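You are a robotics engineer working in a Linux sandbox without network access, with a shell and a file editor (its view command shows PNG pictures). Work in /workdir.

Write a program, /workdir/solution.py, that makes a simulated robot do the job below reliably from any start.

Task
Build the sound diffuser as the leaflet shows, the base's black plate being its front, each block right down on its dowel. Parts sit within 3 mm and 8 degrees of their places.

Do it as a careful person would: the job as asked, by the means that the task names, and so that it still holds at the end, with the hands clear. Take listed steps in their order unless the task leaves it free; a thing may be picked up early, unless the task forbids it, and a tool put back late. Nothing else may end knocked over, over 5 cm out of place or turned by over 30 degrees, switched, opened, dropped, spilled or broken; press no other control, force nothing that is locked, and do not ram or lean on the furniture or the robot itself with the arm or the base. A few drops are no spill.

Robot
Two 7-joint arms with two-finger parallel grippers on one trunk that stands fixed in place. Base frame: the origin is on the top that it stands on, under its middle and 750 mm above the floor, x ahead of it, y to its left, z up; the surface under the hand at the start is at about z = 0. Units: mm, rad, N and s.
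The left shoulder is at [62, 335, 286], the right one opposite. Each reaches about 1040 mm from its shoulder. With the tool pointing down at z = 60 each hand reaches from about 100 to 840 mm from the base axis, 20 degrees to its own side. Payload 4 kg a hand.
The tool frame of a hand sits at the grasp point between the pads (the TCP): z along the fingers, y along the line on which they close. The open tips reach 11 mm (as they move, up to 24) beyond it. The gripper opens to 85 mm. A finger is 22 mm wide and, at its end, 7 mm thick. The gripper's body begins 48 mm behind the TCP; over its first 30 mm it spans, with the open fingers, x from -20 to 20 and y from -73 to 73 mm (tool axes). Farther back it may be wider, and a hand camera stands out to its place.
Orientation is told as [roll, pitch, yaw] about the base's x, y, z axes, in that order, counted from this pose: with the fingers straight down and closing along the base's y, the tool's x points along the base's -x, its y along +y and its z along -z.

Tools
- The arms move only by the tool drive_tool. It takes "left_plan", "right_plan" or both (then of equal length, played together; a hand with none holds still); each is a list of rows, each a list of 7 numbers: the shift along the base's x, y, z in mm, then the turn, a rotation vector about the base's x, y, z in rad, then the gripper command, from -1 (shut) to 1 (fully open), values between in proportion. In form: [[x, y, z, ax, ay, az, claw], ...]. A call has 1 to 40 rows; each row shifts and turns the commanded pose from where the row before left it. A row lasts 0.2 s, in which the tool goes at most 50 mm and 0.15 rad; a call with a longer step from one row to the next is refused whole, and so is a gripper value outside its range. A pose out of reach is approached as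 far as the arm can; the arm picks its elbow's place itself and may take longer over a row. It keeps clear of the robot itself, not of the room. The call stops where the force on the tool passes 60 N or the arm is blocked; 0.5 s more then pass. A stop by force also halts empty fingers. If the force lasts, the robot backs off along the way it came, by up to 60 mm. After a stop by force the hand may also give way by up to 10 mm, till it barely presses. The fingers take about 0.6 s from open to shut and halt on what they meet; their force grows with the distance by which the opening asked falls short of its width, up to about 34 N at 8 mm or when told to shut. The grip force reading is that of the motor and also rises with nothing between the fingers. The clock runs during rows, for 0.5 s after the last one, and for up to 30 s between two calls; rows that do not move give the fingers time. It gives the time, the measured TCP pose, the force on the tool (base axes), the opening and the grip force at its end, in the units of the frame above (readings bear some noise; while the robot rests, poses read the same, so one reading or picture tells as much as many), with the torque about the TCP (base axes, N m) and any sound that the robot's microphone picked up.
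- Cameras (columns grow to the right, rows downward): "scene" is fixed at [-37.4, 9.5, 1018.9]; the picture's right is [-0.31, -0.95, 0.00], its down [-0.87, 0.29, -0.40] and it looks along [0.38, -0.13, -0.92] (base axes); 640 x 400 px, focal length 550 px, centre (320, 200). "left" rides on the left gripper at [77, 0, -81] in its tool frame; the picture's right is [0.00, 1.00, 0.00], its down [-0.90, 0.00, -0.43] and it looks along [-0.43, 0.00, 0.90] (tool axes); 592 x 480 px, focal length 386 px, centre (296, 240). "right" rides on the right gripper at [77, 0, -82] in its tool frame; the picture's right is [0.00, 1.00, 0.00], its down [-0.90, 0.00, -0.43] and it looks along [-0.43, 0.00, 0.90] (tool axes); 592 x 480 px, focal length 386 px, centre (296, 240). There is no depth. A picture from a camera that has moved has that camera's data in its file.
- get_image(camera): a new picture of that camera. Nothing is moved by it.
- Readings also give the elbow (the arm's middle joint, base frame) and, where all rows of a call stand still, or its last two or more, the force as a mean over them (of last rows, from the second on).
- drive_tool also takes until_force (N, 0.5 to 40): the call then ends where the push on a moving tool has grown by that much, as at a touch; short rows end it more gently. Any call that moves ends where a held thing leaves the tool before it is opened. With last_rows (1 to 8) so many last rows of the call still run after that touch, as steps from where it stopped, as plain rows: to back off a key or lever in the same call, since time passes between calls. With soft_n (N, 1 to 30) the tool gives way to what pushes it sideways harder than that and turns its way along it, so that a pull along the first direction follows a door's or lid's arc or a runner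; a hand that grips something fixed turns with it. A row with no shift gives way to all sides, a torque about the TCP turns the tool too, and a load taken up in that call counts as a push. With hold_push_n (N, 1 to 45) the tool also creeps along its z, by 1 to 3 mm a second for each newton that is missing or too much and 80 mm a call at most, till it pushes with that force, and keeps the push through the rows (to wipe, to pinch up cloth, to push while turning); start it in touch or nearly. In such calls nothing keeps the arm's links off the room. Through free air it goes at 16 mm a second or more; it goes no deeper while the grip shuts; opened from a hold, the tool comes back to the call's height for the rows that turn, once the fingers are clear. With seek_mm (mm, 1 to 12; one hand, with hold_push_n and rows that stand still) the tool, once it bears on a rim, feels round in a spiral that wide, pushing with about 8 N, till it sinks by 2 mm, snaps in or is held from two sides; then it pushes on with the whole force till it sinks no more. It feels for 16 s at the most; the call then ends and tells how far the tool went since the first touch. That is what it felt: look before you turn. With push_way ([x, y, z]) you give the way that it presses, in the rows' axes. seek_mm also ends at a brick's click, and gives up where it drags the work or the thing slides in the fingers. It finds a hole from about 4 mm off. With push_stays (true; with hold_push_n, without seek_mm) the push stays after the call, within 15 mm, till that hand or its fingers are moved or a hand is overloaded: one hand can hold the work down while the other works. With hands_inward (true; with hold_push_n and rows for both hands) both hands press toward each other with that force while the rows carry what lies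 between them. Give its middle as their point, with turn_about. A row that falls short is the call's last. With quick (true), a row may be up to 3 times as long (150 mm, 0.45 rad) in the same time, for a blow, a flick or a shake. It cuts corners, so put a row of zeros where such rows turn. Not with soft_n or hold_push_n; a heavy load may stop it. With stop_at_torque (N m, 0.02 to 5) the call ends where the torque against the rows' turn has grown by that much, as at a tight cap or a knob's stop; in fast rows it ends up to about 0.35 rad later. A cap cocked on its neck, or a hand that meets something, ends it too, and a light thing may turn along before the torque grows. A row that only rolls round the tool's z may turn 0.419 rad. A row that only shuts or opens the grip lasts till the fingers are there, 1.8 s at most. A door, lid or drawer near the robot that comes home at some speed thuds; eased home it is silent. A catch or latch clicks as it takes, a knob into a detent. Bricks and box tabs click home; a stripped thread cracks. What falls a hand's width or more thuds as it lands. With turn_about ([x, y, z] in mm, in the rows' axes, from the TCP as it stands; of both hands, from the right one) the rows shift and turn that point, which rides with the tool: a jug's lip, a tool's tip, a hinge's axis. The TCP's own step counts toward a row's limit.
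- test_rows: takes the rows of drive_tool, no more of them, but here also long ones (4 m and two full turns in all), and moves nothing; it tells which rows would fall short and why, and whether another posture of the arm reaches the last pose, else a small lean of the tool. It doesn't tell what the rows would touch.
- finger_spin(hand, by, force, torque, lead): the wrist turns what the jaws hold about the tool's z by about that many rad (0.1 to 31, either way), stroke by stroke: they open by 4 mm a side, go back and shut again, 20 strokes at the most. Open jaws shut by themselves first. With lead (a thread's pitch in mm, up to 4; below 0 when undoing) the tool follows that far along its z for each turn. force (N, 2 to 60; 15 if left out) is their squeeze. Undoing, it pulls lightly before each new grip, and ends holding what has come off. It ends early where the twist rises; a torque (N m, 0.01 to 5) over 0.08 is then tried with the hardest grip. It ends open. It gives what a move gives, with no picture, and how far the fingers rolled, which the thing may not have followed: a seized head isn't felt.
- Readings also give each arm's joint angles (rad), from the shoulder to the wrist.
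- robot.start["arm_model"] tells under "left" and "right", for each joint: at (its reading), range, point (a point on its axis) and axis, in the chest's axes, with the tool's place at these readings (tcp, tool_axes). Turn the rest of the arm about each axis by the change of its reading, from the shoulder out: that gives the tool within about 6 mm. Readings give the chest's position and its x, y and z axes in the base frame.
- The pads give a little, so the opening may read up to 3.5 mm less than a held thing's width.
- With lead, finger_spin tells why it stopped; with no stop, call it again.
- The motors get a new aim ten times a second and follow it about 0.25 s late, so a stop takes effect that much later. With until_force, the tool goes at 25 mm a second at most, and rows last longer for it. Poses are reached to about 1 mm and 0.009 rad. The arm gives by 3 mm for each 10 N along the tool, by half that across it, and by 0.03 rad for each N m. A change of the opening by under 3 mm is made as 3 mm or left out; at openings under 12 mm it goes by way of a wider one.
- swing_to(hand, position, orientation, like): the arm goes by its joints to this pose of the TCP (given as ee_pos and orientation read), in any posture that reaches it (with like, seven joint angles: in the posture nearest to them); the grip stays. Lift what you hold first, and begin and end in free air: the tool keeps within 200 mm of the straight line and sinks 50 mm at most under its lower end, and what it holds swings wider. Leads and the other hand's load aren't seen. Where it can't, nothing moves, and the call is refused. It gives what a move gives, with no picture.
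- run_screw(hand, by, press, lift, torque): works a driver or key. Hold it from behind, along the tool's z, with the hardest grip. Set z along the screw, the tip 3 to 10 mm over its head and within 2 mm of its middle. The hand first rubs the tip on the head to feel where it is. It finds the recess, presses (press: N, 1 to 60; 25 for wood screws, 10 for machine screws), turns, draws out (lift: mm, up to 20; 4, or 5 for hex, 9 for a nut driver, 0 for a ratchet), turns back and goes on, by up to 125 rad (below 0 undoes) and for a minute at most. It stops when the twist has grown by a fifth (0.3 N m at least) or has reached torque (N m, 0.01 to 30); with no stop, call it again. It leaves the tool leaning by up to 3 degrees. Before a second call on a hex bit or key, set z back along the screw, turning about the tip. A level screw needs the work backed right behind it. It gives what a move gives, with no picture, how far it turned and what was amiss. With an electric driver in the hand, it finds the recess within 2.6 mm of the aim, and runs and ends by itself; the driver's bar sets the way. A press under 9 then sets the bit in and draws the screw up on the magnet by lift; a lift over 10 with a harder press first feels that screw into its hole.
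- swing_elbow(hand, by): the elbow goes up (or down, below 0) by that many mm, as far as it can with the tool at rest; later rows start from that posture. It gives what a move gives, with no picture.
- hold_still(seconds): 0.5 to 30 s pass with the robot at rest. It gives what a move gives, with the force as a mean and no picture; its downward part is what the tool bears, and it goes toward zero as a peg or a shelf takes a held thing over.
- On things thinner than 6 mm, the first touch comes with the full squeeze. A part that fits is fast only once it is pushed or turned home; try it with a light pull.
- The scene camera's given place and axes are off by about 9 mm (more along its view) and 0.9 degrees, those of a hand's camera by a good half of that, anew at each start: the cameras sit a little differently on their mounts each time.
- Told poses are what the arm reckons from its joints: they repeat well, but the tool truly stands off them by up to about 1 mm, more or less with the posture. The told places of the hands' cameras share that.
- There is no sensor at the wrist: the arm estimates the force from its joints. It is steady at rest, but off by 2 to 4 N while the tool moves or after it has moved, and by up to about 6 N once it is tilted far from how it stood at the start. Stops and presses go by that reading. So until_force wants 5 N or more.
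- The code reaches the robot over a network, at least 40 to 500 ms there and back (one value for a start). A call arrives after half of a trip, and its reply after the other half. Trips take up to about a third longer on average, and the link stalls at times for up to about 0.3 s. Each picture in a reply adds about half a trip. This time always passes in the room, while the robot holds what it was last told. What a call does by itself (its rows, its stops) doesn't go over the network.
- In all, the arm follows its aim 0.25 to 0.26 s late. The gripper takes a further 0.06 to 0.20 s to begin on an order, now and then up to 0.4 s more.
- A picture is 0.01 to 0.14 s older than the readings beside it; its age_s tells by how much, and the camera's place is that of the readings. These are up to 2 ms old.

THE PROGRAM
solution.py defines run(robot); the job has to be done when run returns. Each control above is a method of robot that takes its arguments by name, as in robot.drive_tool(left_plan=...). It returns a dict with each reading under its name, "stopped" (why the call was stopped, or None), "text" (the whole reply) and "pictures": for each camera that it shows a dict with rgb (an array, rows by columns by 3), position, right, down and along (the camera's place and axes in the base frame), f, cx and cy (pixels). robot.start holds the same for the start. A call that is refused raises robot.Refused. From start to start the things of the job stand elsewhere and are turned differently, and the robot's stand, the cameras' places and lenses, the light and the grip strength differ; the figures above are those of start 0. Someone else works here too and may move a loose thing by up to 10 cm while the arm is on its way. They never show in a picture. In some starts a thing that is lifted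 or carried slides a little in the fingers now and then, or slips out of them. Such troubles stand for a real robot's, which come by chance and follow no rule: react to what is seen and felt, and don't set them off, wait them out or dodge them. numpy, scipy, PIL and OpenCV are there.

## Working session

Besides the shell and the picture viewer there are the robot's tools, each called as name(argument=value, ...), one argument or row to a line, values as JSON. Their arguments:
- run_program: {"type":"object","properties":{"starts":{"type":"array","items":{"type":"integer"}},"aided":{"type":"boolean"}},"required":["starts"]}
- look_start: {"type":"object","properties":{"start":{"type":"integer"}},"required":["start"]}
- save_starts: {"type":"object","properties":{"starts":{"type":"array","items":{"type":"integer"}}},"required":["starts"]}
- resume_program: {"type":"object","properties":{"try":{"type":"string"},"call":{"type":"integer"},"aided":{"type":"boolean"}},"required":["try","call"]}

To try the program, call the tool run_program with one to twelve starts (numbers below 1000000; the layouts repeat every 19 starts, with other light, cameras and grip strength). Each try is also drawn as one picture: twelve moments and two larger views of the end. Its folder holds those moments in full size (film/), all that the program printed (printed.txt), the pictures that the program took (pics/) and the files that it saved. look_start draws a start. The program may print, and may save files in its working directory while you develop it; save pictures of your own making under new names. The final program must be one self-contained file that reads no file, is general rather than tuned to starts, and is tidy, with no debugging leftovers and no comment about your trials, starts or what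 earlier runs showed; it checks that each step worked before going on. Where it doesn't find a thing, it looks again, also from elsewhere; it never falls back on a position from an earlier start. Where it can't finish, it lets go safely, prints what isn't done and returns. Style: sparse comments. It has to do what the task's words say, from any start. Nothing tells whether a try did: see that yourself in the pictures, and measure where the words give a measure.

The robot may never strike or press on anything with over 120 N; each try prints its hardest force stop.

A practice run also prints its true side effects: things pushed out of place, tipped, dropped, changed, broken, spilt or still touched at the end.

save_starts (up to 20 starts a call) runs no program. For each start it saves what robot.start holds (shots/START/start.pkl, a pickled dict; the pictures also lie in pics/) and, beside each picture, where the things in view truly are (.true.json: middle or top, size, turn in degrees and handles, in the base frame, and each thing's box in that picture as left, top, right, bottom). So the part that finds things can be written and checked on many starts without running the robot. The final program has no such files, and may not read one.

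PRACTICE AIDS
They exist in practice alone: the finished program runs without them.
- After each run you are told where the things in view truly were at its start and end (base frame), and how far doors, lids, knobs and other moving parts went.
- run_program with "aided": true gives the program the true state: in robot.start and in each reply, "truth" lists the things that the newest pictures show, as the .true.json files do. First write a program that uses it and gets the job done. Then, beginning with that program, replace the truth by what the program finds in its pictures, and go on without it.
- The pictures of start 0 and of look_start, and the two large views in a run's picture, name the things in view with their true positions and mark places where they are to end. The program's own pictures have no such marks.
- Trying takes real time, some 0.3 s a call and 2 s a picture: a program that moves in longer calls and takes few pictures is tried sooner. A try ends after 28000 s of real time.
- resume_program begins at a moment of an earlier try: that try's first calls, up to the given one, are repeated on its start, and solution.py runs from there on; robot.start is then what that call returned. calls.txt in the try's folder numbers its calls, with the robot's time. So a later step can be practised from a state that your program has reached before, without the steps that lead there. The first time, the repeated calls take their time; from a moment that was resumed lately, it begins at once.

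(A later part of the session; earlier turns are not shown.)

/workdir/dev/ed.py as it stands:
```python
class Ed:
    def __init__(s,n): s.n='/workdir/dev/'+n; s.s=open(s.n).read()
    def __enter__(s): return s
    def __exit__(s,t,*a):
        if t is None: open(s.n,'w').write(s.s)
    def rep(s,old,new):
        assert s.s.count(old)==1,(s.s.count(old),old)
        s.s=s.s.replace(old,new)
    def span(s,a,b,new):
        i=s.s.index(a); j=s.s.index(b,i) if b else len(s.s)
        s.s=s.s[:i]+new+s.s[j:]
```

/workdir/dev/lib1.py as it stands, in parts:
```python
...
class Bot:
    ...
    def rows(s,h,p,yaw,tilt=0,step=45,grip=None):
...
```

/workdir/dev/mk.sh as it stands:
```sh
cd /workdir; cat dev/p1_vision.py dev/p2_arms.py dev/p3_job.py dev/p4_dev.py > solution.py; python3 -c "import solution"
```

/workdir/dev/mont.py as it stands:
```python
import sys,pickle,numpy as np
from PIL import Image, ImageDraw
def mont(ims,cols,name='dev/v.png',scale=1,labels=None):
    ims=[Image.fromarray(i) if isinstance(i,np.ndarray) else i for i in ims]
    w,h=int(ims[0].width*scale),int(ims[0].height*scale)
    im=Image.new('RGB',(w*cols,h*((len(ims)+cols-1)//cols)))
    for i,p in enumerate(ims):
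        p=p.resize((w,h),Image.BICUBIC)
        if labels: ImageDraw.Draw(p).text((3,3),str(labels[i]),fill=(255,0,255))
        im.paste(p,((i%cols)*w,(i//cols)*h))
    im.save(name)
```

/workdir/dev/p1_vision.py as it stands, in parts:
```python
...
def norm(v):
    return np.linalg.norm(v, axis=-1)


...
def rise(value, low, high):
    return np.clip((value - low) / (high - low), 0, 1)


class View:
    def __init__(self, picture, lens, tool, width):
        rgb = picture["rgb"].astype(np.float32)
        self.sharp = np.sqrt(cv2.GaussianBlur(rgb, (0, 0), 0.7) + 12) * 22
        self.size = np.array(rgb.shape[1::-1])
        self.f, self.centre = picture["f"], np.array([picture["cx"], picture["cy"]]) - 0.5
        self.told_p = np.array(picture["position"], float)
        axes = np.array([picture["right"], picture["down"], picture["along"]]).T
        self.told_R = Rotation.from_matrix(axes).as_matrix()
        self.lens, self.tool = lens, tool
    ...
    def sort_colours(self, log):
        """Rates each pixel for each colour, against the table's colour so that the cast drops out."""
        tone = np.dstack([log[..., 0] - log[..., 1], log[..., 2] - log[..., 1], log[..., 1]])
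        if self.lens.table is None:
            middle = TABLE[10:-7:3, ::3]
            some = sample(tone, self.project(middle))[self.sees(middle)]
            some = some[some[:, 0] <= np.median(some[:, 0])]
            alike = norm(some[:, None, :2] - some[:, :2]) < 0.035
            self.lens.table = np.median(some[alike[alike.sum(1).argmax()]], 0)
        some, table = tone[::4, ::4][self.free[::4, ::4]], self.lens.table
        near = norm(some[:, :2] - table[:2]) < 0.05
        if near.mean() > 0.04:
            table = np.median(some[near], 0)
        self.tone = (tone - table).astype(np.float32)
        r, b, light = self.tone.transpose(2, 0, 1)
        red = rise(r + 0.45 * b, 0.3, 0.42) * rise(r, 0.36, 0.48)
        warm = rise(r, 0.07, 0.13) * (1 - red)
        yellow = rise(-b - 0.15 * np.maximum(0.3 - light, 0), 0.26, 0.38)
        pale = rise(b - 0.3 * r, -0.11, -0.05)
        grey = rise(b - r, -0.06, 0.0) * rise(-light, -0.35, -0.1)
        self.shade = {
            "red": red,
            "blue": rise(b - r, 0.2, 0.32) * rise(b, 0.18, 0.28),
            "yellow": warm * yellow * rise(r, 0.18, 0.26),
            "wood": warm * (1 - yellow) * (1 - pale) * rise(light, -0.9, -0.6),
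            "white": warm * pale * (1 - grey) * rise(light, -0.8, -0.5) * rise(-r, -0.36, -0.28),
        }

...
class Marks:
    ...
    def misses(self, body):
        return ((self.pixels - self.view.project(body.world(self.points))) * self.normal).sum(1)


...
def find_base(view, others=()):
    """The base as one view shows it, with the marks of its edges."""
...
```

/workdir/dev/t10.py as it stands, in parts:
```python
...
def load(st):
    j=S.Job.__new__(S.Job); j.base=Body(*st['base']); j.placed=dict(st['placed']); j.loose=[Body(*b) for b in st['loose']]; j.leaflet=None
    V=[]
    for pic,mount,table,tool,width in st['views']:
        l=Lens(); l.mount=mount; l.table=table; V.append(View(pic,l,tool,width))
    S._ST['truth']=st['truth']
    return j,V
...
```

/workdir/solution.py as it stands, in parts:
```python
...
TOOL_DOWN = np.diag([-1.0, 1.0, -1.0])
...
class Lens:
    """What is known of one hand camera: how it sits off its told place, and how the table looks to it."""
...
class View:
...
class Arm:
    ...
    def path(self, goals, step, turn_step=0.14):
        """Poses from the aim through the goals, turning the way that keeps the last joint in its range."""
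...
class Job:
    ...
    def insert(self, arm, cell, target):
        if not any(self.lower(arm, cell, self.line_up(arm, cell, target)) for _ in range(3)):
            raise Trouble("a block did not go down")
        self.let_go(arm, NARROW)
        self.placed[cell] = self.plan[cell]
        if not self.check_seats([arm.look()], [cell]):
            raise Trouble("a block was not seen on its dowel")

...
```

save_starts(
  starts=[160,161,162,163,164,165,166,167,168,169,170,171,172,173,174,175,176,177,178,179],
)

```text
shots/160: start.pkl, pics/000_scene.true.json, pics/000_right.true.json, pics/000_left.true.json
shots/161: start.pkl, pics/000_scene.true.json, pics/000_right.true.json, pics/000_left.true.json
shots/162: start.pkl, pics/000_scene.true.json, pics/000_right.true.json, pics/000_left.true.json
shots/163: start.pkl, pics/000_scene.true.json, pics/000_right.true.json, pics/000_left.true.json
shots/164: start.pkl, pics/000_scene.true.json, pics/000_right.true.json, pics/000_left.true.json
shots/165: start.pkl, pics/000_scene.true.json, pics/000_right.true.json, pics/000_left.true.json
shots/166: start.pkl, pics/000_scene.true.json, pics/000_right.true.json, pics/000_left.true.json
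shots/167: start.pkl, pics/000_scene.true.json, pics/000_right.true.json, pics/000_left.true.json
shots/168: start.pkl, pics/000_scene.true.json, pics/000_right.true.json, pics/000_left.true.json
shots/169: start.pkl, pics/000_scene.true.json, pics/000_right.true.json, pics/000_left.true.json
shots/170: start.pkl, pics/000_scene.true.json, pics/000_right.true.json, pics/000_left.true.json
shots/171: start.pkl, pics/000_scene.true.json, pics/000_right.true.json, pics/000_left.true.json
shots/172: start.pkl, pics/000_scene.true.json, pics/000_right.true.json, pics/000_left.true.json
shots/173: start.pkl, pics/000_scene.true.json, pics/000_right.true.json, pics/000_left.true.json
shots/174: start.pkl, pics/000_scene.true.json, pics/000_right.true.json, pics/000_left.true.json
shots/175: start.pkl, pics/000_scene.true.json, pics/000_right.true.json, pics/000_left.true.json
shots/176: start.pkl, pics/000_scene.true.json, pics/000_right.true.json, pics/000_left.true.json
shots/177: start.pkl, pics/000_scene.true.json, pics/000_right.true.json, pics/000_left.true.json
shots/178: start.pkl, pics/000_scene.true.json, pics/000_right.true.json, pics/000_left.true.json
shots/179: start.pkl, pics/000_scene.true.json, pics/000_right.true.json, pics/000_left.true.json
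```

save_starts(
  starts=[180,181,182,183,184,185,186,187,188,189,190,191,192,193,194,195,196,197,198,199],
)

```text
shots/180: start.pkl, pics/000_scene.true.json, pics/000_right.true.json, pics/000_left.true.json
shots/181: start.pkl, pics/000_scene.true.json, pics/000_right.true.json, pics/000_left.true.json
shots/182: start.pkl, pics/000_scene.true.json, pics/000_right.true.json, pics/000_left.true.json
shots/183: start.pkl, pics/000_scene.true.json, pics/000_right.true.json, pics/000_left.true.json
shots/184: start.pkl, pics/000_scene.true.json, pics/000_right.true.json, pics/000_left.true.json
shots/185: start.pkl, pics/000_scene.true.json, pics/000_right.true.json, pics/000_left.true.json
shots/186: start.pkl, pics/000_scene.true.json, pics/000_right.true.json, pics/000_left.true.json
shots/187: start.pkl, pics/000_scene.true.json, pics/000_right.true.json, pics/000_left.true.json
shots/188: start.pkl, pics/000_scene.true.json, pics/000_right.true.json, pics/000_left.true.json
shots/189: start.pkl, pics/000_scene.true.json, pics/000_right.true.json, pics/000_left.true.json
shots/190: start.pkl, pics/000_scene.true.json, pics/000_right.true.json, pics/000_left.true.json
shots/191: start.pkl, pics/000_scene.true.json, pics/000_right.true.json, pics/000_left.true.json
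shots/192: start.pkl, pics/000_scene.true.json, pics/000_right.true.json, pics/000_left.true.json
shots/193: start.pkl, pics/000_scene.true.json, pics/000_right.true.json, pics/000_left.true.json
shots/194: start.pkl, pics/000_scene.true.json, pics/000_right.true.json, pics/000_left.true.json
shots/195: start.pkl, pics/000_scene.true.json, pics/000_right.true.json, pics/000_left.true.json
shots/196: start.pkl, pics/000_scene.true.json, pics/000_right.true.json, pics/000_left.true.json
shots/197: start.pkl, pics/000_scene.true.json, pics/000_right.true.json, pics/000_left.true.json
shots/198: start.pkl, pics/000_scene.true.json, pics/000_right.true.json, pics/000_left.true.json
shots/199: start.pkl, pics/000_scene.true.json, pics/000_right.true.json, pics/000_left.true.json
```

```bash
cd /workdir && cat > /tmp/q.py <<'EOF'
import sys,pickle; sys.path.insert(0,'.')
from solution import *
st,L=pickle.load(open('runs/021_start18/log.pkl','rb'))
lens=Lens()
for i,pts in ((7,[(300,250),(232,250),(375,200),(420,250),(370,80),(298,50)]),(13,[(352,186),(354,262),(280,182),(190,180),(450,200)]),(27,[(300,150),(170,150),(440,80),(480,200)])):
    p=L[i][2]['pictures']['left']; r=L[i-1][2]
    tool=np.array(r['left_ee_pos']),Rotation.from_euler('xyz',r['left_orientation']).as_matrix()@TOOL_DOWN
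    v=View(p,lens,tool,85)
    for x,y in pts: print(i,(x,y),p['rgb'][y-2:y+3,x-2:x+3].mean((0,1)).round(),v.tone[y,x],{k:round(float(s[y,x]),2) for k,s in v.shade.items() if s[y,x]>0})
print(lens.table)
EOF
python3 /tmp/q.py; python3 - <<'EOF'
import sys; sys.path.insert(0,'/workdir/dev')
from mont import mont
from PIL import Image
import os; os.chdir('/workdir')
ims=[Image.open(f'shots/{s}/pics/000_{c}.png').convert('RGB') for s in (18,100,101,102,103,104) for c in ('left','right')]
mont(ims,4,scale=0.55,labels=[f'{s} {c}' for s in (18,100,101,102,103,104) for c in ('left','right')])
EOF
```

```text
7 (300, 250) [255. 254. 179.] [ 0.06 -0.13  0.57] {}
7 (232, 250) [255. 254. 184.] [ 0.06 -0.11  0.56] {}
7 (375, 200) [255. 253. 176.] [ 0.07 -0.15  0.56] {'wood': 0.0}
7 (420, 250) [148. 158. 128.] [-0.01  0.    0.1 ] {}
7 (370, 80) [255. 252. 221.] [0.07 0.08 0.56] {}
7 (298, 50) [209. 101.  74.] [ 0.77 -0.08 -0.34] {'red': 1.0}
13 (352, 186) [254. 254. 224.] [0.07 0.08 0.48] {}
13 (354, 262) [250. 190.  78.] [ 0.34 -0.65  0.19] {'yellow': 1.0}
13 (280, 182) [205. 117.  98.] [ 0.61  0.03 -0.27] {'red': 1.0}
13 (190, 180) [134. 148. 172.] [-0.03  0.35 -0.05] {'blue': 1.0}
13 (450, 200) [143. 151. 123.] [ 0.01  0.01 -0.02] {}
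27 (300, 150) [254. 251. 175.] [ 0.08 -0.15  0.49] {'wood': 0.12}
27 (170, 150) [255. 255. 187.] [ 0.06 -0.1   0.5 ] {}
27 (440, 80) [254. 249. 175.] [ 0.08 -0.14  0.48] {'wood': 0.23}
27 (480, 200) [142. 153. 124.] [-0.01 -0.    0.  ] {}
[-0.06 -0.2   5.07]
```

View /workdir/dev/v.png

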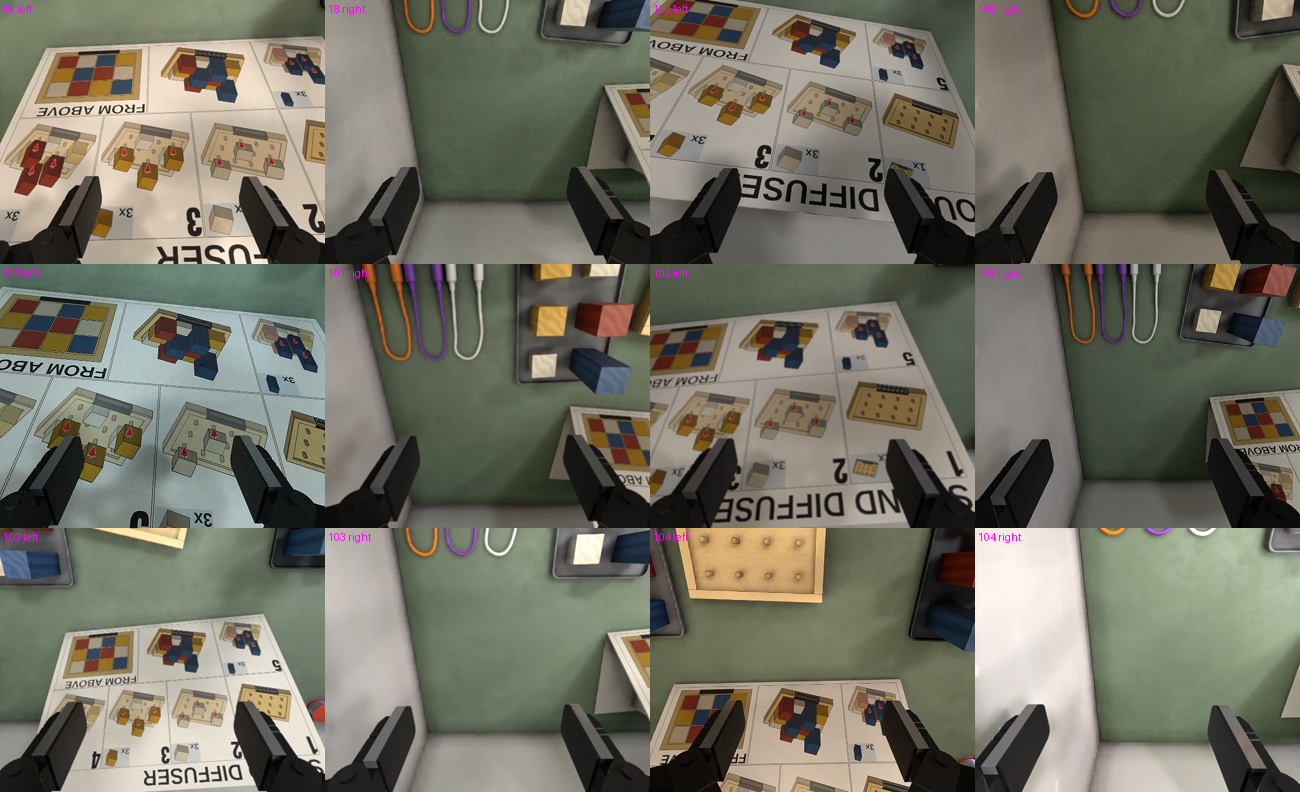

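```bash
cd /workdir && cat > dev/expo.py <<'EOF'
import glob,numpy as np,cv2,pickle
from PIL import Image
out={}
for d in sorted(glob.glob('shots/*'),key=lambda d:int(d[6:])):
    s=int(d[6:])
    for c in ('left','right'):
        a=np.array(Image.open(f'{d}/pics/000_{c}.png').convert('RGB')).astype(np.float32)
        g=cv2.GaussianBlur(a,(0,0),2); lg=np.log(g+4); r=lg[...,0]-lg[...,1]; b=lg[...,2]-lg[...,1]
        q=np.c_[r.ravel(),b.ravel(),g[...,1].ravel()][::37]; q=q[(q[:,2]>35)]
        q=q[q[:,0]+q[:,1]<np.percentile(q[:,0]+q[:,1],60)]; q=q[q[:,0]<0.03]
        q=q[:: max(1,len(q)//1200)]
        al=np.linalg.norm(q[:,None,:2]-q[:,:2],axis=-1)<0.03; sel=al[al.sum(1).argmax()]; m=np.median(q[sel],0)
        msk=(np.hypot(r-m[0],b-m[1])<0.03)
        noise=np.std((a-cv2.GaussianBlur(a,(0,0),1.5))[...,1][cv2.erode(msk.astype(np.uint8),np.ones((9,9)))>0])
        lap=np.percentile(np.abs(cv2.Laplacian(cv2.GaussianBlur(a[...,1],(0,0),0.7),cv2.CV_32F)),99.7)/m[2]
        out[s,c]=(*m,np.percentile(q[sel,2],90),noise,lap)
pickle.dump(out,open('dev/expo.pkl','wb'))
K=list(out); A=np.array([out[k] for k in K])
for i,n in enumerate(('r','b','G','G90','noise','sharp')):
    o=np.argsort(A[:,i]); print(n,np.nanpercentile(A[:,i],[0,5,50,95,100]).round(2),'low',[f'{K[j][0]}{K[j][1][0]}' for j in o[:6]],'high',[f'{K[j][0]}{K[j][1][0]}' for j in o[::-1][:10]])
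print(out[18,'left'])
EOF
python3 dev/expo.py 2>&1 | grep -v -i -e warn -e 'ret' -e arrmean
```

```text
Traceback (most recent call last):
  File "/workdir/dev/expo.py", line 12, in <module>
    al=np.linalg.norm(q[:,None,:2]-q[:,:2],axis=-1)<0.03; sel=al[al.sum(1).argmax()]; m=np.median(q[sel],0)
                                                                 ~~~~~~~~~~~~~~~~^^
ValueError: attempt to get argmax of an empty sequence
```

```bash
cd /workdir && sed -i 's/q=q\[q\[:,0\]<0.03\]/q=q[q[:,0]<max(0.03,np.percentile(q[:,0],20))]/' dev/expo.py && python3 dev/expo.py 2>&1 | grep -v -i -e warn -e ' ret' -e arrmean
```

```text
r [-0.26 -0.15 -0.1   0.01  0.11] low ['145r', '101l', '136r', '190r', '7r', '16l'] high ['17l', '132r', '14l', '112l', '195l', '100l', '166l', '128l', '129l', '151l']
b [-0.34 -0.27 -0.21 -0.09 -0.02] low ['132r', '133l', '184r', '199r', '179r', '119r'] high ['166l', '154l', '155l', '128l', '169l', '100l', '195l', '3l', '151l', '190l']
G [ 69.4   78.87  96.99 131.21 191.16] low ['165r', '154r', '137r', '119r', '13r', '109r'] high ['128l', '195l', '116l', '166l', '104r', '169l', '3l', '14l', '154l', '17l']
G90 [ 78.6   89.12 109.74 149.48 209.24] low ['165r', '154r', '137r', '195r', '109r', '13r'] high ['128l', '195l', '116l', '166l', '3l', '104r', '14l', '17l', '112l', '169l']
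noise [ 0.61  0.65  1.16  7.31 14.36] low ['101r', '150r', '183l', '17r', '135r', '110l'] high ['155l', '129l', '128l', '169l', '195l', '14l', '190l', '151l', '100l', '17l']
sharp [0.17 0.25 0.45 0.76 0.93] low ['127r', '188r', '177r', '7r', '108r', '3l'] high ['150l', '162l', '101l', '108l', '2l', '161l', '118l', '192l', '196l', '188l']
(np.float32(-0.059587), np.float32(-0.21357465), np.float32(132.60254), np.float32(143.62167), np.float32(1.0022266), np.float32(0.49435365))
```

```bash
cd /workdir && cat > /tmp/q.py <<'EOF'
import pickle,numpy as np
o=pickle.load(open('dev/expo.pkl','rb'))
for side in ('left','right'):
  K=[k for k in o if k[1]==side and o[k][1]<-0.125 and o[k][4]<3]; A=np.array([o[k] for k in K]); print(side,len(K))
  for i,n in enumerate(('r','b','G','G90','noise','sharp')):
    s=np.argsort(A[:,i]); print(' ',n,np.nanpercentile(A[:,i],[0,5,50,95,100]).round(2),'low',[K[j][0] for j in s[:5]],'high',[(K[j][0],round(float(A[j,i]),2)) for j in s[::-1][:6]])
print([(s,int(o[s,'left'][3]),int(o[s,'right'][3])) for s in range(19)])
EOF
python3 /tmp/q.py
```

```text
left 104
  r [-0.17 -0.14 -0.09 -0.04 -0.03] low [16, 170, 152, 127, 161] high [(168, -0.03), (104, -0.04), (10, -0.04), (115, -0.04), (158, -0.04), (120, -0.04)]
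  b [-0.3  -0.26 -0.21 -0.16 -0.14] low [133, 188, 6, 185, 158] high [(161, -0.14), (189, -0.14), (136, -0.15), (170, -0.15), (152, -0.15), (107, -0.16)]
  G [ 76.91  87.27 103.65 127.3  169.87] low [165, 168, 144, 125, 139] high [(116, 169.87), (18, 132.6), (142, 132.21), (130, 131.03), (143, 128.02), (103, 127.4)]
  G90 [ 86.99  98.02 115.78 141.54 193.39] low [168, 165, 144, 126, 139] high [(116, 193.39), (142, 148.82), (130, 145.46), (18, 143.62), (103, 142.75), (16, 141.67)]
  noise [0.62 0.67 1.08 2.08 2.2 ] low [183, 110, 180, 117, 125] high [(139, 2.2), (184, 2.19), (111, 2.17), (124, 2.17), (199, 2.16), (172, 2.08)]
  sharp [0.24 0.31 0.54 0.8  0.93] low [199, 177, 157, 7, 102] high [(150, 0.93), (162, 0.88), (108, 0.85), (2, 0.84), (161, 0.83), (118, 0.8)]
right 117
  r [-0.18 -0.14 -0.1  -0.04  0.07] low [136, 190, 149, 161, 182] high [(132, 0.07), (180, 0.01), (153, 0.0), (129, -0.0), (124, -0.02), (5, -0.03)]
  b [-0.34 -0.28 -0.22 -0.16 -0.13] low [132, 184, 199, 179, 119] high [(136, -0.13), (161, -0.14), (108, -0.14), (160, -0.14), (166, -0.15), (189, -0.16)]
  G [ 69.4   76.13  89.78 109.94 156.69] low [165, 154, 137, 119, 13] high [(104, 156.69), (103, 125.7), (162, 121.45), (134, 120.34), (170, 112.57), (1, 111.56)]
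  G90 [ 78.6   87.01 102.33 126.61 181.63] low [165, 154, 137, 195, 109] high [(104, 181.63), (103, 145.05), (162, 140.69), (134, 134.81), (159, 129.46), (170, 128.51)]
  noise [0.61 0.64 1.17 2.18 2.27] low [101, 150, 17, 135, 111] high [(193, 2.27), (182, 2.24), (134, 2.23), (129, 2.2), (186, 2.19), (173, 2.19)]
  sharp [0.17 0.23 0.39 0.65 0.74] low [127, 188, 177, 108, 104] high [(129, 0.74), (102, 0.7), (198, 0.7), (120, 0.69), (117, 0.69), (158, 0.65)]
[(0, 120, 114), (1, 137, 125), (2, 107, 98), (3, 182, 95), (4, 116, 106), (5, 133, 106), (6, 110, 104), (7, 128, 110), (8, 126, 104), (9, 104, 105), (10, 115, 104), (11, 138, 107), (12, 114, 91), (13, 105, 86), (14, 181, 100), (15, 101, 91), (16, 141, 126), (17, 181, 94), (18, 143, 110)]
```

```bash
cd /workdir && cat > /tmp/q.py <<'EOF'
import pickle,numpy as np,json,glob
from PIL import Image
o=pickle.load(open('dev/expo.pkl','rb')); rows=[]
for (s,c),e in o.items():
    if c!='right': continue
    cam=json.load(open(f'shots/{s}/pics/000_{c}.json')); d=json.load(open(f'shots/{s}/pics/000_{c}.true.json')); T=d if isinstance(d,list) else d.get('things',d)
    a=np.array(Image.open(f'shots/{s}/pics/000_{c}.png').convert('RGB')).astype(float)
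    st=pickle.load(open(f'shots/{s}/start.pkl','rb'))['pictures'][c]
    for t in T:
        if t['name']=='white block':
            q=(np.array(t['centre'])+[0,0,16]-st['position'])@np.array([st['right'],st['down'],st['along']]).T
            x,y=(st['f']*q[:2]/q[2]+[st['cx'],st['cy']]).round().astype(int)
            if 10<x<580 and 10<y<300:
                p=a[y-5:y+6,x-5:x+6]; m=np.median(p,(0,1)); lg=np.log(m+4)
                rows.append((s,*m,e[3],lg[0]-lg[1]-e[0],lg[2]-lg[1]-e[1],lg[1]-np.log(e[3]+4),p[...,0].std()))
np.set_printoptions(precision=2,suppress=True,linewidth=150)
R=np.array(rows); print(len(R)); print(R[np.argsort(R[:,5])][:14]); print(np.percentile(R[:,1:],[0,10,50,90,100],axis=0))
EOF
python3 /tmp/q.py
```

```text
99
[[162.   255.   251.   217.   140.69   0.06   0.07   0.57   1.38]
 [103.   255.   255.   234.   145.05   0.1    0.1    0.55   0.73]
 [148.   224.   200.   169.   110.99   0.15   0.09   0.57   4.35]
 [134.   254.   242.   205.   134.81   0.15   0.07   0.57   2.77]
 [105.   239.   216.   183.   120.86   0.16   0.09   0.57   4.67]
 [142.   235.   218.   187.   121.64   0.16   0.08   0.57   5.19]
 [158.   197.   176.   146.    98.16   0.16   0.09   0.57   4.15]
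 [ 14.   205.   190.   161.   100.07   0.16   0.1    0.62   4.34]
 [153.   239.   203.   167.   111.89   0.16   0.08   0.58   5.91]
 [179.   188.   166.   137.    92.49   0.16   0.1    0.57   3.15]
 [172.   232.   210.   180.   113.62   0.16   0.08   0.6    6.23]
 [159.   244.   234.   206.   129.46   0.16   0.07   0.58   6.88]
 [171.   233.   211.   182.   109.86   0.16   0.09   0.64   3.77]
 [  1.   236.   227.   208.   125.38   0.16   0.07   0.58   3.24]]
[[157.   145.   128.    78.6    0.06   0.06   0.52   0.73]
 [177.   166.8  143.8   90.64   0.16   0.07   0.54   3.1 ]
 [202.   188.   164.   103.32   0.17   0.09   0.58   4.88]
 [236.2  220.   194.   121.02   0.18   0.1    0.62   6.02]
 [255.   255.   234.   145.05   0.2    0.11   0.67  52.75]]
```

```bash
cd /workdir && cat > /tmp/e10.py <<'EOF'
import sys; sys.path.insert(0,'/workdir/dev')
from ed import Ed
with Ed('p1_vision.py') as e:
    e.rep('''        r, b, light = self.tone.transpose(2, 0, 1)
        red = rise(''','''        r, b, light = unclipped(self.tone, log)
        red = rise(''')
    e.rep('''class View:
''','''def unclipped(tone, log):
    """The three tones, with what overexposure has cut off the pale, warm tops put back."""
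    r, b, light = tone.transpose(2, 0, 1)
    full_red, full_green, full_blue = rise(log, np.log(246), np.log(254)).transpose(2, 0, 1)
    lost = full_green * np.maximum(0.58 - light, 0)
    r, b = r - lost, b - lost
    return r + full_red * np.maximum(0.26 - r, 0), b + full_blue * np.maximum(0.09 - b, 0), light + lost


class View:
''')
EOF
python3 /tmp/e10.py; sh dev/mk.sh; cat > dev/t14.py <<'EOF'
import sys,pickle; sys.path.insert(0,'.'); sys.path.insert(0,'dev')
from solution import *
from mont import mont
run,idx,gains=sys.argv[1],[int(x) for x in sys.argv[2].split(',')],[float(x) for x in sys.argv[3].split(',')]
st,L=pickle.load(open(f'runs/{run}/log.pkl','rb')); ims=[]
C=dict(red=(255,0,0),blue=(0,0,255),yellow=(255,255,0),wood=(150,90,20),white=(255,255,255))
for g in gains:
    lens={'left':Lens(),'right':Lens()}; R=dict(st); out=[]
    for i,(n,k,r) in enumerate(L[:max(idx)+1]):
        R.update(r)
        if n!='get_image': continue
        h=k['camera']
        if i not in idx and lens[h].table is not None: continue
        p=dict(r['pictures'][h]); p['rgb']=np.clip(p['rgb']*g,0,255).astype(np.uint8)
        v=View(p,lens[h],(np.array(R[h+'_ee_pos']),Rotation.from_euler('xyz',R[h+'_orientation']).as_matrix()@TOOL_DOWN),R[h+'_gripper_width'])
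        if i in idx:
            f=find_base(v); out.append(f and (f[0].p.round(1).tolist(),round(float(np.median(np.abs(f[1].misses(f[0])))),2)))
            ims+=[p['rgb'],np.clip(sum(v.shade[c][...,None]*C[c] for c in C),0,255).astype(np.uint8)]
    print(g,out)
mont(ims,6,scale=0.4)
EOF
python3 dev/t14.py 021_start18 7,13,27 1,1.15,1.35
```

```text
1.0 [([282.8, -104.4, 5.0], 0.11), None, ([283.2, -99.7, 6.4], 0.24)]
1.15 [([282.8, -104.4, 5.2], 0.12), None, ([283.2, -99.7, 6.5], 0.29)]
1.35 [None, None, None]
```

View /workdir/dev/v.png

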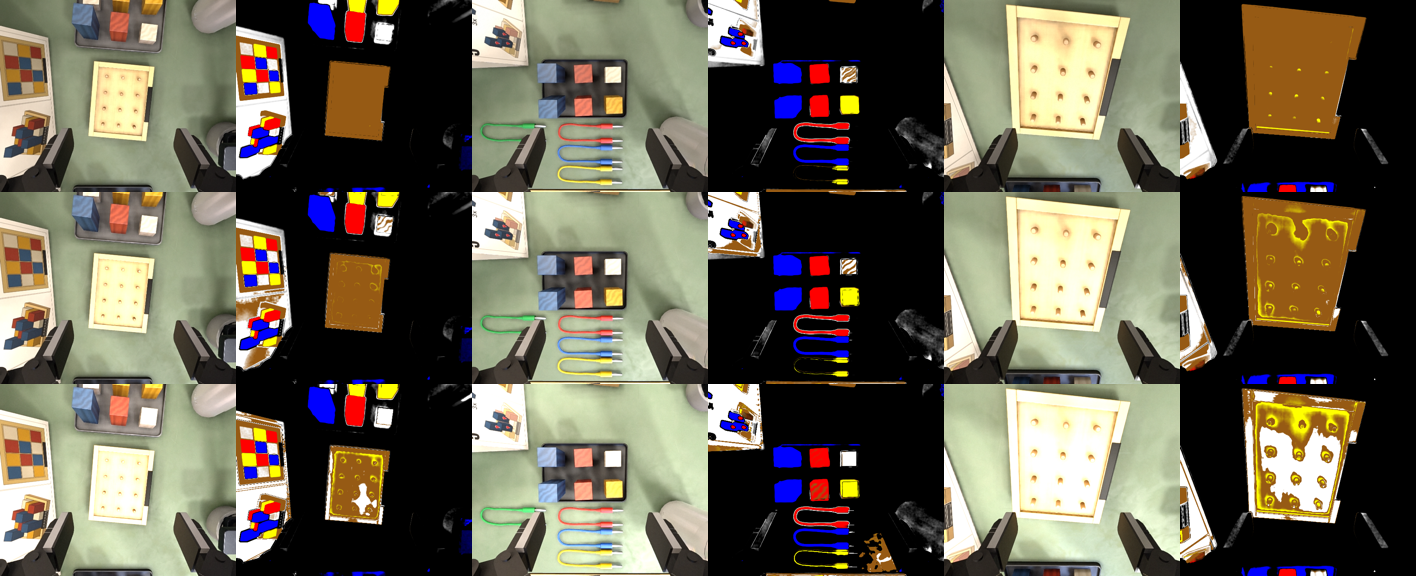

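```bash
cd /workdir && cat > /tmp/e11.py <<'EOF'
import sys; sys.path.insert(0,'/workdir/dev')
from ed import Ed
with Ed('p1_vision.py') as e:
    e.span('def unclipped(','class View:','')
    e.rep('''        r, b, light = unclipped(self.tone, log)
''','''        r, b, light = self.tone.transpose(2, 0, 1)
        # Overexposure hides how warm a colour is, and whether it is wood or white.
        full_red, full_green, _ = rise(log, np.log(240), np.log(252)).transpose(2, 0, 1)
        r = r + full_red * np.maximum(0.26 - r, 0)
''')
    e.rep('''"wood": warm * (1 - yellow) * (1 - pale) * rise''','''"wood": warm * (1 - yellow) * np.maximum(1 - pale, full_green) * rise''')
EOF
python3 /tmp/e11.py; sh dev/mk.sh; sed -i 's/np.clip(sum(v.shade\[c\]\[...,None\]\*C\[c\] for c in C),0,255)/(sum(v.shade[c][...,None]*C[c] for c in C)\/np.maximum(sum(v.shade.values()),1)[...,None])/' dev/t14.py; python3 dev/t14.py 021_start18 7,13,27 1,1.15,1.35
```

```text
1.0 [([282.8, -104.4, 5.0], 0.11), None, ([283.2, -99.7, 6.4], 0.24)]
1.15 [([282.8, -104.4, 5.2], 0.12), None, ([283.2, -99.7, 6.5], 0.28)]
1.35 [([282.9, -104.4, 5.4], 0.13), None, ([283.2, -99.7, 6.5], 0.29)]
```

View /workdir/dev/v.png

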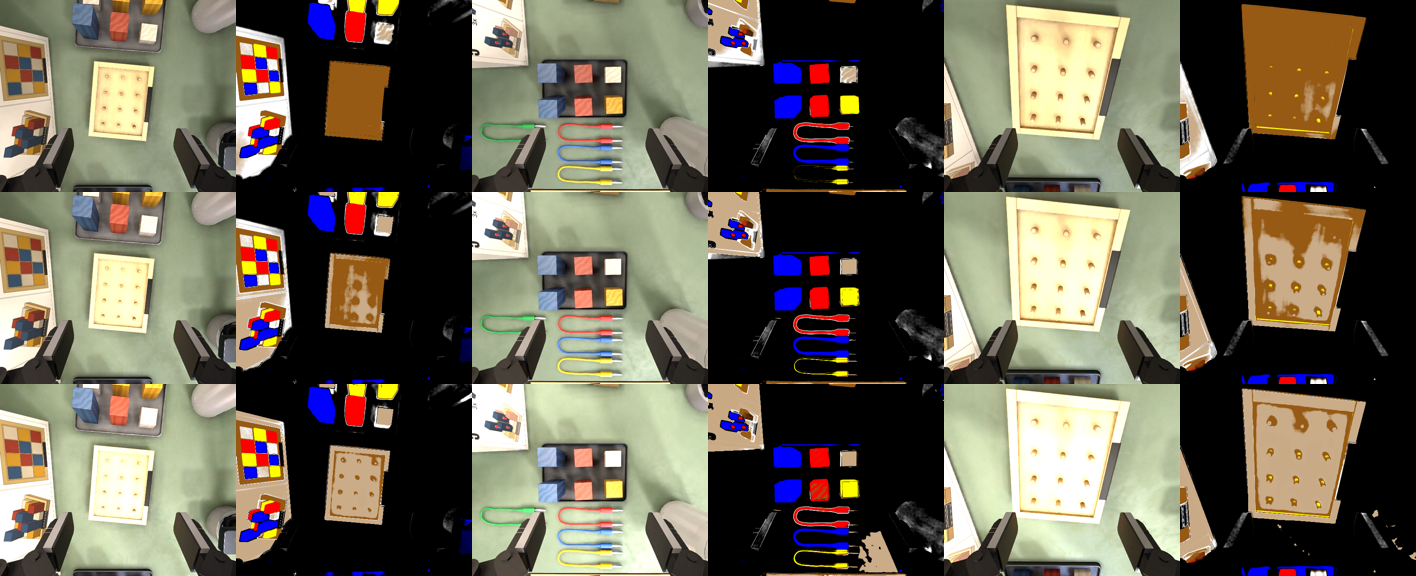

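```bash
cd /workdir && for s in 5 7; do grep -E '\] (final|seated)' runs/021_start$s/notes.txt | awk '$(NF-1)<0.9' | cut -c1-120; done; echo; grep -E '^\[(22[0-9]|23[0-4])\]' runs/021_start5/notes.txt | cut -c1-220; echo;  grep -E '^\[(27[0-9]|28[0-4]|51[0-6]|13[0-9]|14[0-5])\]' runs/021_start16/notes.txt | grep -v -e hole -e candid | cut -c1-220
```

```text
[532] seated (2, 3) [ 0.29 -0.32  0.22] -0.79 0.84 1
[633] final (2, 2) [-0.41  0.11  0.06] 0.36 0.71 1
[367] seated (2, 2) [0.22 0.17 0.18] 0.45 0.84 1
[599] final (0, 1) [ 2.05 -0.23  0.09] -0.19 0.70 1
[599] final (2, 2) [-0.76 -0.32 -0.01] 0.48 0.83 2

[222] sight [ 0.36 -0.03  2.86] [ 0.03  7.73 -0.01] 0.68 <red [ 245.1 -140.8  178.6] yaw 90.2 lean 7.5 err [ 1.1  1.2 23.6] 0.2 t3>
[222] track base <wood [ 205.  -119.5   16.8] yaw 0.4 lean 0.0 err [ 0.2 -0.5 -0.2] -0.6 t0> 1.00
[222] shift 1.62 7.52
[224] sight [-0.75 -0.12 -5.06] [-0.19  5.42 -0.02] 0.78 <red [ 245.9 -138.8  184.1] yaw 90.5 lean 5.3 err [ 0.9  4.2 28.1] 0.5 t10>
[224] track base <wood [ 204.8 -119.7   16.9] yaw 0.5 lean 0.0 err [ 0.  -0.7 -0.1] -0.5 t0> 1.00
[224] shift 1.11 5.32
[226] sight [-1.68 -0.01  0.11] [-0.13  2.37  0.  ] 0.66 <red [ 244.6 -140.8  185.2] yaw 90.5 lean 2.5 err [ 1.6  5.2 28.2] 0.5 t15>
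[226] track base <wood [ 204.8 -119.7   16.9] yaw 0.4 lean 0.0 err [ 0.  -0.7 -0.1] -0.6 t0> 1.00
[226] shift 1.42 2.53
[228] TROUBLE the right arm stopped: it fell short
[229] spots 0 [[354.  16.   0.] [242.  60.   0.] [298.  56.   0.] [190.  60.   0.] [ 358. -108.    0.] [358. -56.   0.]]
[229] spots 1 [[354.  16.   0.] [242.  60.   0.] [298.  56.   0.] [190.  60.   0.] [ 358. -108.    0.] [358. -56.   0.]]
[229] spots 2 [[354.  16.   0.] [242.  60.   0.] [298.  56.   0.] [190.  60.   0.] [ 358. -108.    0.] [358. -56.   0.]]
[232] sight [-1.33 -0.06 -0.04] [  0.57 -14.87  -0.1 ] 0.73 <red [357.  -55.2  69.6] yaw 45.0 lean 15.0 err [ 7.   4.8 24.6] 1.0 t23>
[234] TROUBLE the right arm stopped: it fell short

[138] closer <white [ 335.1 -336.1   24.3] yaw 107.6 lean 89.7 err [ 0.1 -0.1  1.3] -4.4 t90> 0.91 3
[138] enter <white [ 335.1 -336.1   24.3] yaw 107.6 lean 89.7 err [ 0.1 -0.1  1.3] -4.4 t90> -1 1
[139] move right <white [239.4 173.8  21.5] yaw -178.8 lean 0.0 err [0.4 0.8 1.5] 0.2 t0> to [ 301.31 -168.93   44.  ] cost 3.28 -178.81 176.89 0.04 0.03 58.00 False
[143] confirm <white [240.1 173.1  22.6] yaw -178.8 lean 0.1 err [1.1 0.1 2.6] 0.2 t0> [ 0.67 -0.65  1.12] 1.00
[145] TROUBLE the fingers met something
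[272] track base <wood [ 264.8 -107.1   16.5] yaw -3.1 lean 0.0 err [-0.   1.  -0.5] -0.1 t0> 0.99
[272] spots 0 [[270.  68.   0.] [322.  68.   0.] [222.  84.   0.] [370.  52.   0.] [158. 120.   0.] [154. 196.   0.]]
[272] spots 0 [[182.  72.   0.] [266.  68.   0.] [318.  68.   0.] [366.  52.   0.] [158. 116.   0.] [154.  28.   0.]]
[272] spots 1 [[182.  72.   0.] [266.  68.   0.] [318.  68.   0.] [366.  52.   0.] [158. 116.   0.] [154.  28.   0.]]
[273] move left <white [153.4  27.1  16.9] yaw -45.1 lean 0.2 err [  1.4   2.1 -23.1] -0.1 t180> to [154.  28.  19.] cost 20.21 134.94 45.00 35.00 54.85 58.00 False
[277] confirm <white [153.   28.2  16.1] yaw -45.2 lean 0.1 err [  1.    3.2 -23.9] -0.2 t180> [-0.43  1.07 -0.83] 1.00
[280] hidden
[281] gripped 38.00
[284] TROUBLE the left arm stopped: it fell short
[510] gripped 38.00
[512] INJECT 12 1 16 [272.30 -71.10 95.60]
[514] TROUBLE the left arm stopped: it fell short
[516] TROUBLE the left arm stopped: it fell short
```

```bash
cd /workdir && grep -E 'calibrated|track base|base found|seated|TROUBLE|lowered|off' runs/021_start14/notes.txt | cut -c1-150 | awk 'NR<6 || NR>32' | head -70
```

```text
[34] calibrated left [-4.7  -1.93 -2.24 -0.01  0.02 -0.03] [0.26 0.30 0.44 0.25 0.37 0.32] <wood [200.7 -61.4  16.6] yaw -17.4 lean 0.0 err [ 0.9 -2.2
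[72] calibrated right [ 0.12 -0.95 -1.7   0.   -0.01 -0.02] [0.18 0.21 0.14 0.20 0.19 0.15] <wood [199.8 -60.1  17.1] yaw -18.7 lean 0.0 err [-0.  -0.
[162] track base <wood [200.  -60.1  17. ] yaw -18.6 lean 0.1 err [ 0.2 -0.9  0. ] 0.4 t0> 1.00
[179] track base <wood [199.9 -60.1  16.9] yaw -18.8 lean 0.0 err [ 0.1 -0.9 -0.1] 0.2 t0> 1.00
[195] track base <wood [198.3 -62.2  16.2] yaw -17.4 lean 0.0 err [-1.5 -3.  -0.8] 1.6 t0> 1.00
[456] base found <wood [164.6 -71.6  17. ] yaw -17.0 lean 0.0 err [-35.2 -12.3  -0. ] 2.0 t0> 0.29
[458] track base <wood [163.2 -70.4  16.9] yaw -16.5 lean 0.0 err [-36.6 -11.2  -0.1] 2.5 t0> 0.20
[458] base found <wood [200.6 -58.4  16.4] yaw -17.5 lean 0.0 err [ 0.8  0.9 -0.6] 1.5 t0> 1.00
[462] track base <wood [202.9 -62.8  16.2] yaw -17.4 lean 0.0 err [ 3.2 -3.5 -0.8] 1.6 t0> 1.00
[464] track base <wood [201.7 -63.2  16. ] yaw -17.6 lean 0.0 err [ 1.9 -3.9 -1. ] 1.4 t0> 1.00
[466] track base <wood [201.5 -62.9  16.2] yaw -17.6 lean 0.0 err [ 1.7 -3.7 -0.8] 1.4 t0> 1.00
[468] lowered (0, 1) True 0.88 [-0.8  1.  -0.7]
[471] track base <wood [201.7 -63.2  16.1] yaw -17.6 lean 0.0 err [ 2.  -4.  -0.9] 1.4 t0> 1.00
[471] seated (0, 1) [-0.04  0.02 -0.02] 0.98 0.98 1
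[481] track base <wood [199.8 -60.8  17.1] yaw -17.6 lean 0.0 err [-0.  -1.6  0.1] 1.4 t0> 0.61
[481] base found <wood [197.8 -60.1  16.8] yaw -17.6 lean 0.0 err [-2.  -0.9 -0.2] 1.4 t0> 1.00
[483] track base <wood [197.8 -60.7  16.8] yaw -17.7 lean 0.0 err [-1.9 -1.4 -0.2] 1.3 t0> 1.00
[485] lowered (1, 3) True -1.45 [ 0.  -1.6  3.7]
[488] track base <wood [197.8 -60.9  16.8] yaw -17.7 lean 0.0 err [-2.  -1.6 -0.2] 1.3 t0> 1.00
[488] seated (1, 3) [ 0.31 -0.51  0.03] 0.75 1.00 1
[508] track base <wood [200.4 -59.7  17. ] yaw -18.6 lean 0.0 err [ 0.6 -0.4  0. ] 0.4 t0> 1.00
[510] track base <wood [200. -60.  17.] yaw -18.7 lean 0.0 err [ 0.3 -0.8 -0. ] 0.3 t0> 1.00
[512] lowered (2, 0) True -0.38 [ 0.3 -1.6 -0.5]
[515] track base <wood [200.4 -60.   17. ] yaw -18.7 lean 0.0 err [ 0.6 -0.7  0. ] 0.3 t0> 1.00
[515] seated (2, 0) [-0.21  0.01  0.11] 0.30 1.00 1
[525] track base <wood [199.3 -60.2  16.7] yaw -18.6 lean 0.0 err [-0.4 -1.  -0.3] 0.4 t0> 1.00
[527] track base <wood [199.4 -60.1  16.8] yaw -18.6 lean 0.0 err [-0.3 -0.9 -0.2] 0.4 t0> 1.00
[529] lowered (0, 2) True -0.70 [-1.1 -1.2 -1.1]
[532] track base <wood [199.3 -60.2  16.8] yaw -18.6 lean 0.0 err [-0.4 -1.  -0.2] 0.4 t0> 1.00
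[532] seated (0, 2) [-0.11  0.02 -0.12] 0.82 1.00 1
[543] track base <wood [200.  -60.1  16.8] yaw -18.6 lean 0.0 err [ 0.2 -0.8 -0.2] 0.4 t0> 1.00
[545] track base <wood [200.  -60.   16.9] yaw -18.6 lean 0.0 err [ 0.3 -0.8 -0.1] 0.4 t0> 1.00
[547] lowered (1, 1) True 0.38 [-1.   0.3 -0.4]
[550] track base <wood [200. -60.  17.] yaw -18.6 lean 0.0 err [ 0.3 -0.7 -0. ] 0.4 t0> 1.00
[550] seated (1, 1) [ 0.12 -0.07  0.21] 0.18 0.98 1
[566] track base <wood [199.5 -60.3  16.5] yaw -17.5 lean 0.0 err [-0.2 -1.  -0.5] 1.5 t0> 1.00
[568] track base <wood [199.2 -60.3  16.5] yaw -17.5 lean 0.0 err [-0.6 -1.1 -0.5] 1.5 t0> 1.00
[572] TROUBLE a block slipped out of the fingers
[584] track base <wood [198.9 -59.7  16.7] yaw -17.4 lean 0.0 err [-0.8 -0.5 -0.3] 1.6 t0> 0.88
[624] track base <wood [199.5 -61.6  17. ] yaw -18.2 lean 0.0 err [-0.2 -2.3 -0. ] 0.8 t0> 0.54
[624] base found <wood [204.  -57.   16.6] yaw -17.4 lean 0.0 err [ 4.2  2.2 -0.4] 1.6 t0> 0.97
[626] track base <wood [204.1 -56.5  16.5] yaw -17.4 lean 0.0 err [ 4.3  2.8 -0.5] 1.6 t0> 1.00
[628] lowered (0, 0) True 13.44 [0.5 0.1 0.9]
[629] track base <wood [204.  -56.5  16.7] yaw -17.5 lean 0.0 err [ 4.2  2.8 -0.3] 1.5 t0> 0.97
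[629] off [-0.16 -0.84 13.61]
[632] lowered (0, 0) True -1.19 [-2.1 -0.5  1.3]
[635] track base <wood [204.1 -56.5  16.7] yaw -17.5 lean 0.0 err [ 4.3  2.8 -0.3] 1.5 t0> 1.00
[635] seated (0, 0) [-1.68 -6.03 -0.22] 0.84 1.00 1
[635] TROUBLE a block was not seen on its dowel
[667] track base <wood [202.8 -56.9  17.4] yaw -17.4 lean 0.0 err [3.  2.4 0.4] 1.6 t0> 0.69
[667] base found <wood [199.9 -60.5  16.5] yaw -18.8 lean 0.0 err [ 0.2 -1.2 -0.5] 0.2 t0> 0.87
[717] track base <wood [199.5 -60.3  16.9] yaw -18.6 lean 0.0 err [-0.3 -1.1 -0.1] 0.4 t0> 1.00
[719] track base <wood [199.4 -60.3  16.9] yaw -18.6 lean 0.0 err [-0.3 -1.1 -0.1] 0.4 t0> 1.00
[721] lowered (1, 2) True 0.84 [-1.3 -0.8  0.2]
[724] track base <wood [199.6 -60.4  17. ] yaw -18.7 lean 0.0 err [-0.1 -1.2 -0. ] 0.3 t0> 1.00
[724] seated (1, 2) [0.08 0.   0.11] 0.40 1.00 1
[735] track base <wood [200.1 -59.8  17. ] yaw -18.7 lean 0.0 err [ 0.3 -0.5  0. ] 0.3 t0> 1.00
[737] track base <wood [199.8 -60.   17. ] yaw -18.7 lean 0.0 err [ 0.  -0.7  0. ] 0.3 t0> 1.00
[739] lowered (2, 1) True -1.14 [-0.7 -1.2  0. ]
[742] track base <wood [199.9 -60.1  17. ] yaw -18.6 lean 0.0 err [ 0.1 -0.8 -0. ] 0.4 t0> 1.00
[742] seated (2, 1) [-0.18  0.39  0.07] -0.52 1.00 1
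[783] track base <wood [200.6 -59.8  17.1] yaw -18.5 lean 0.0 err [ 0.8 -0.5  0.1] 0.5 t0> 0.97
```

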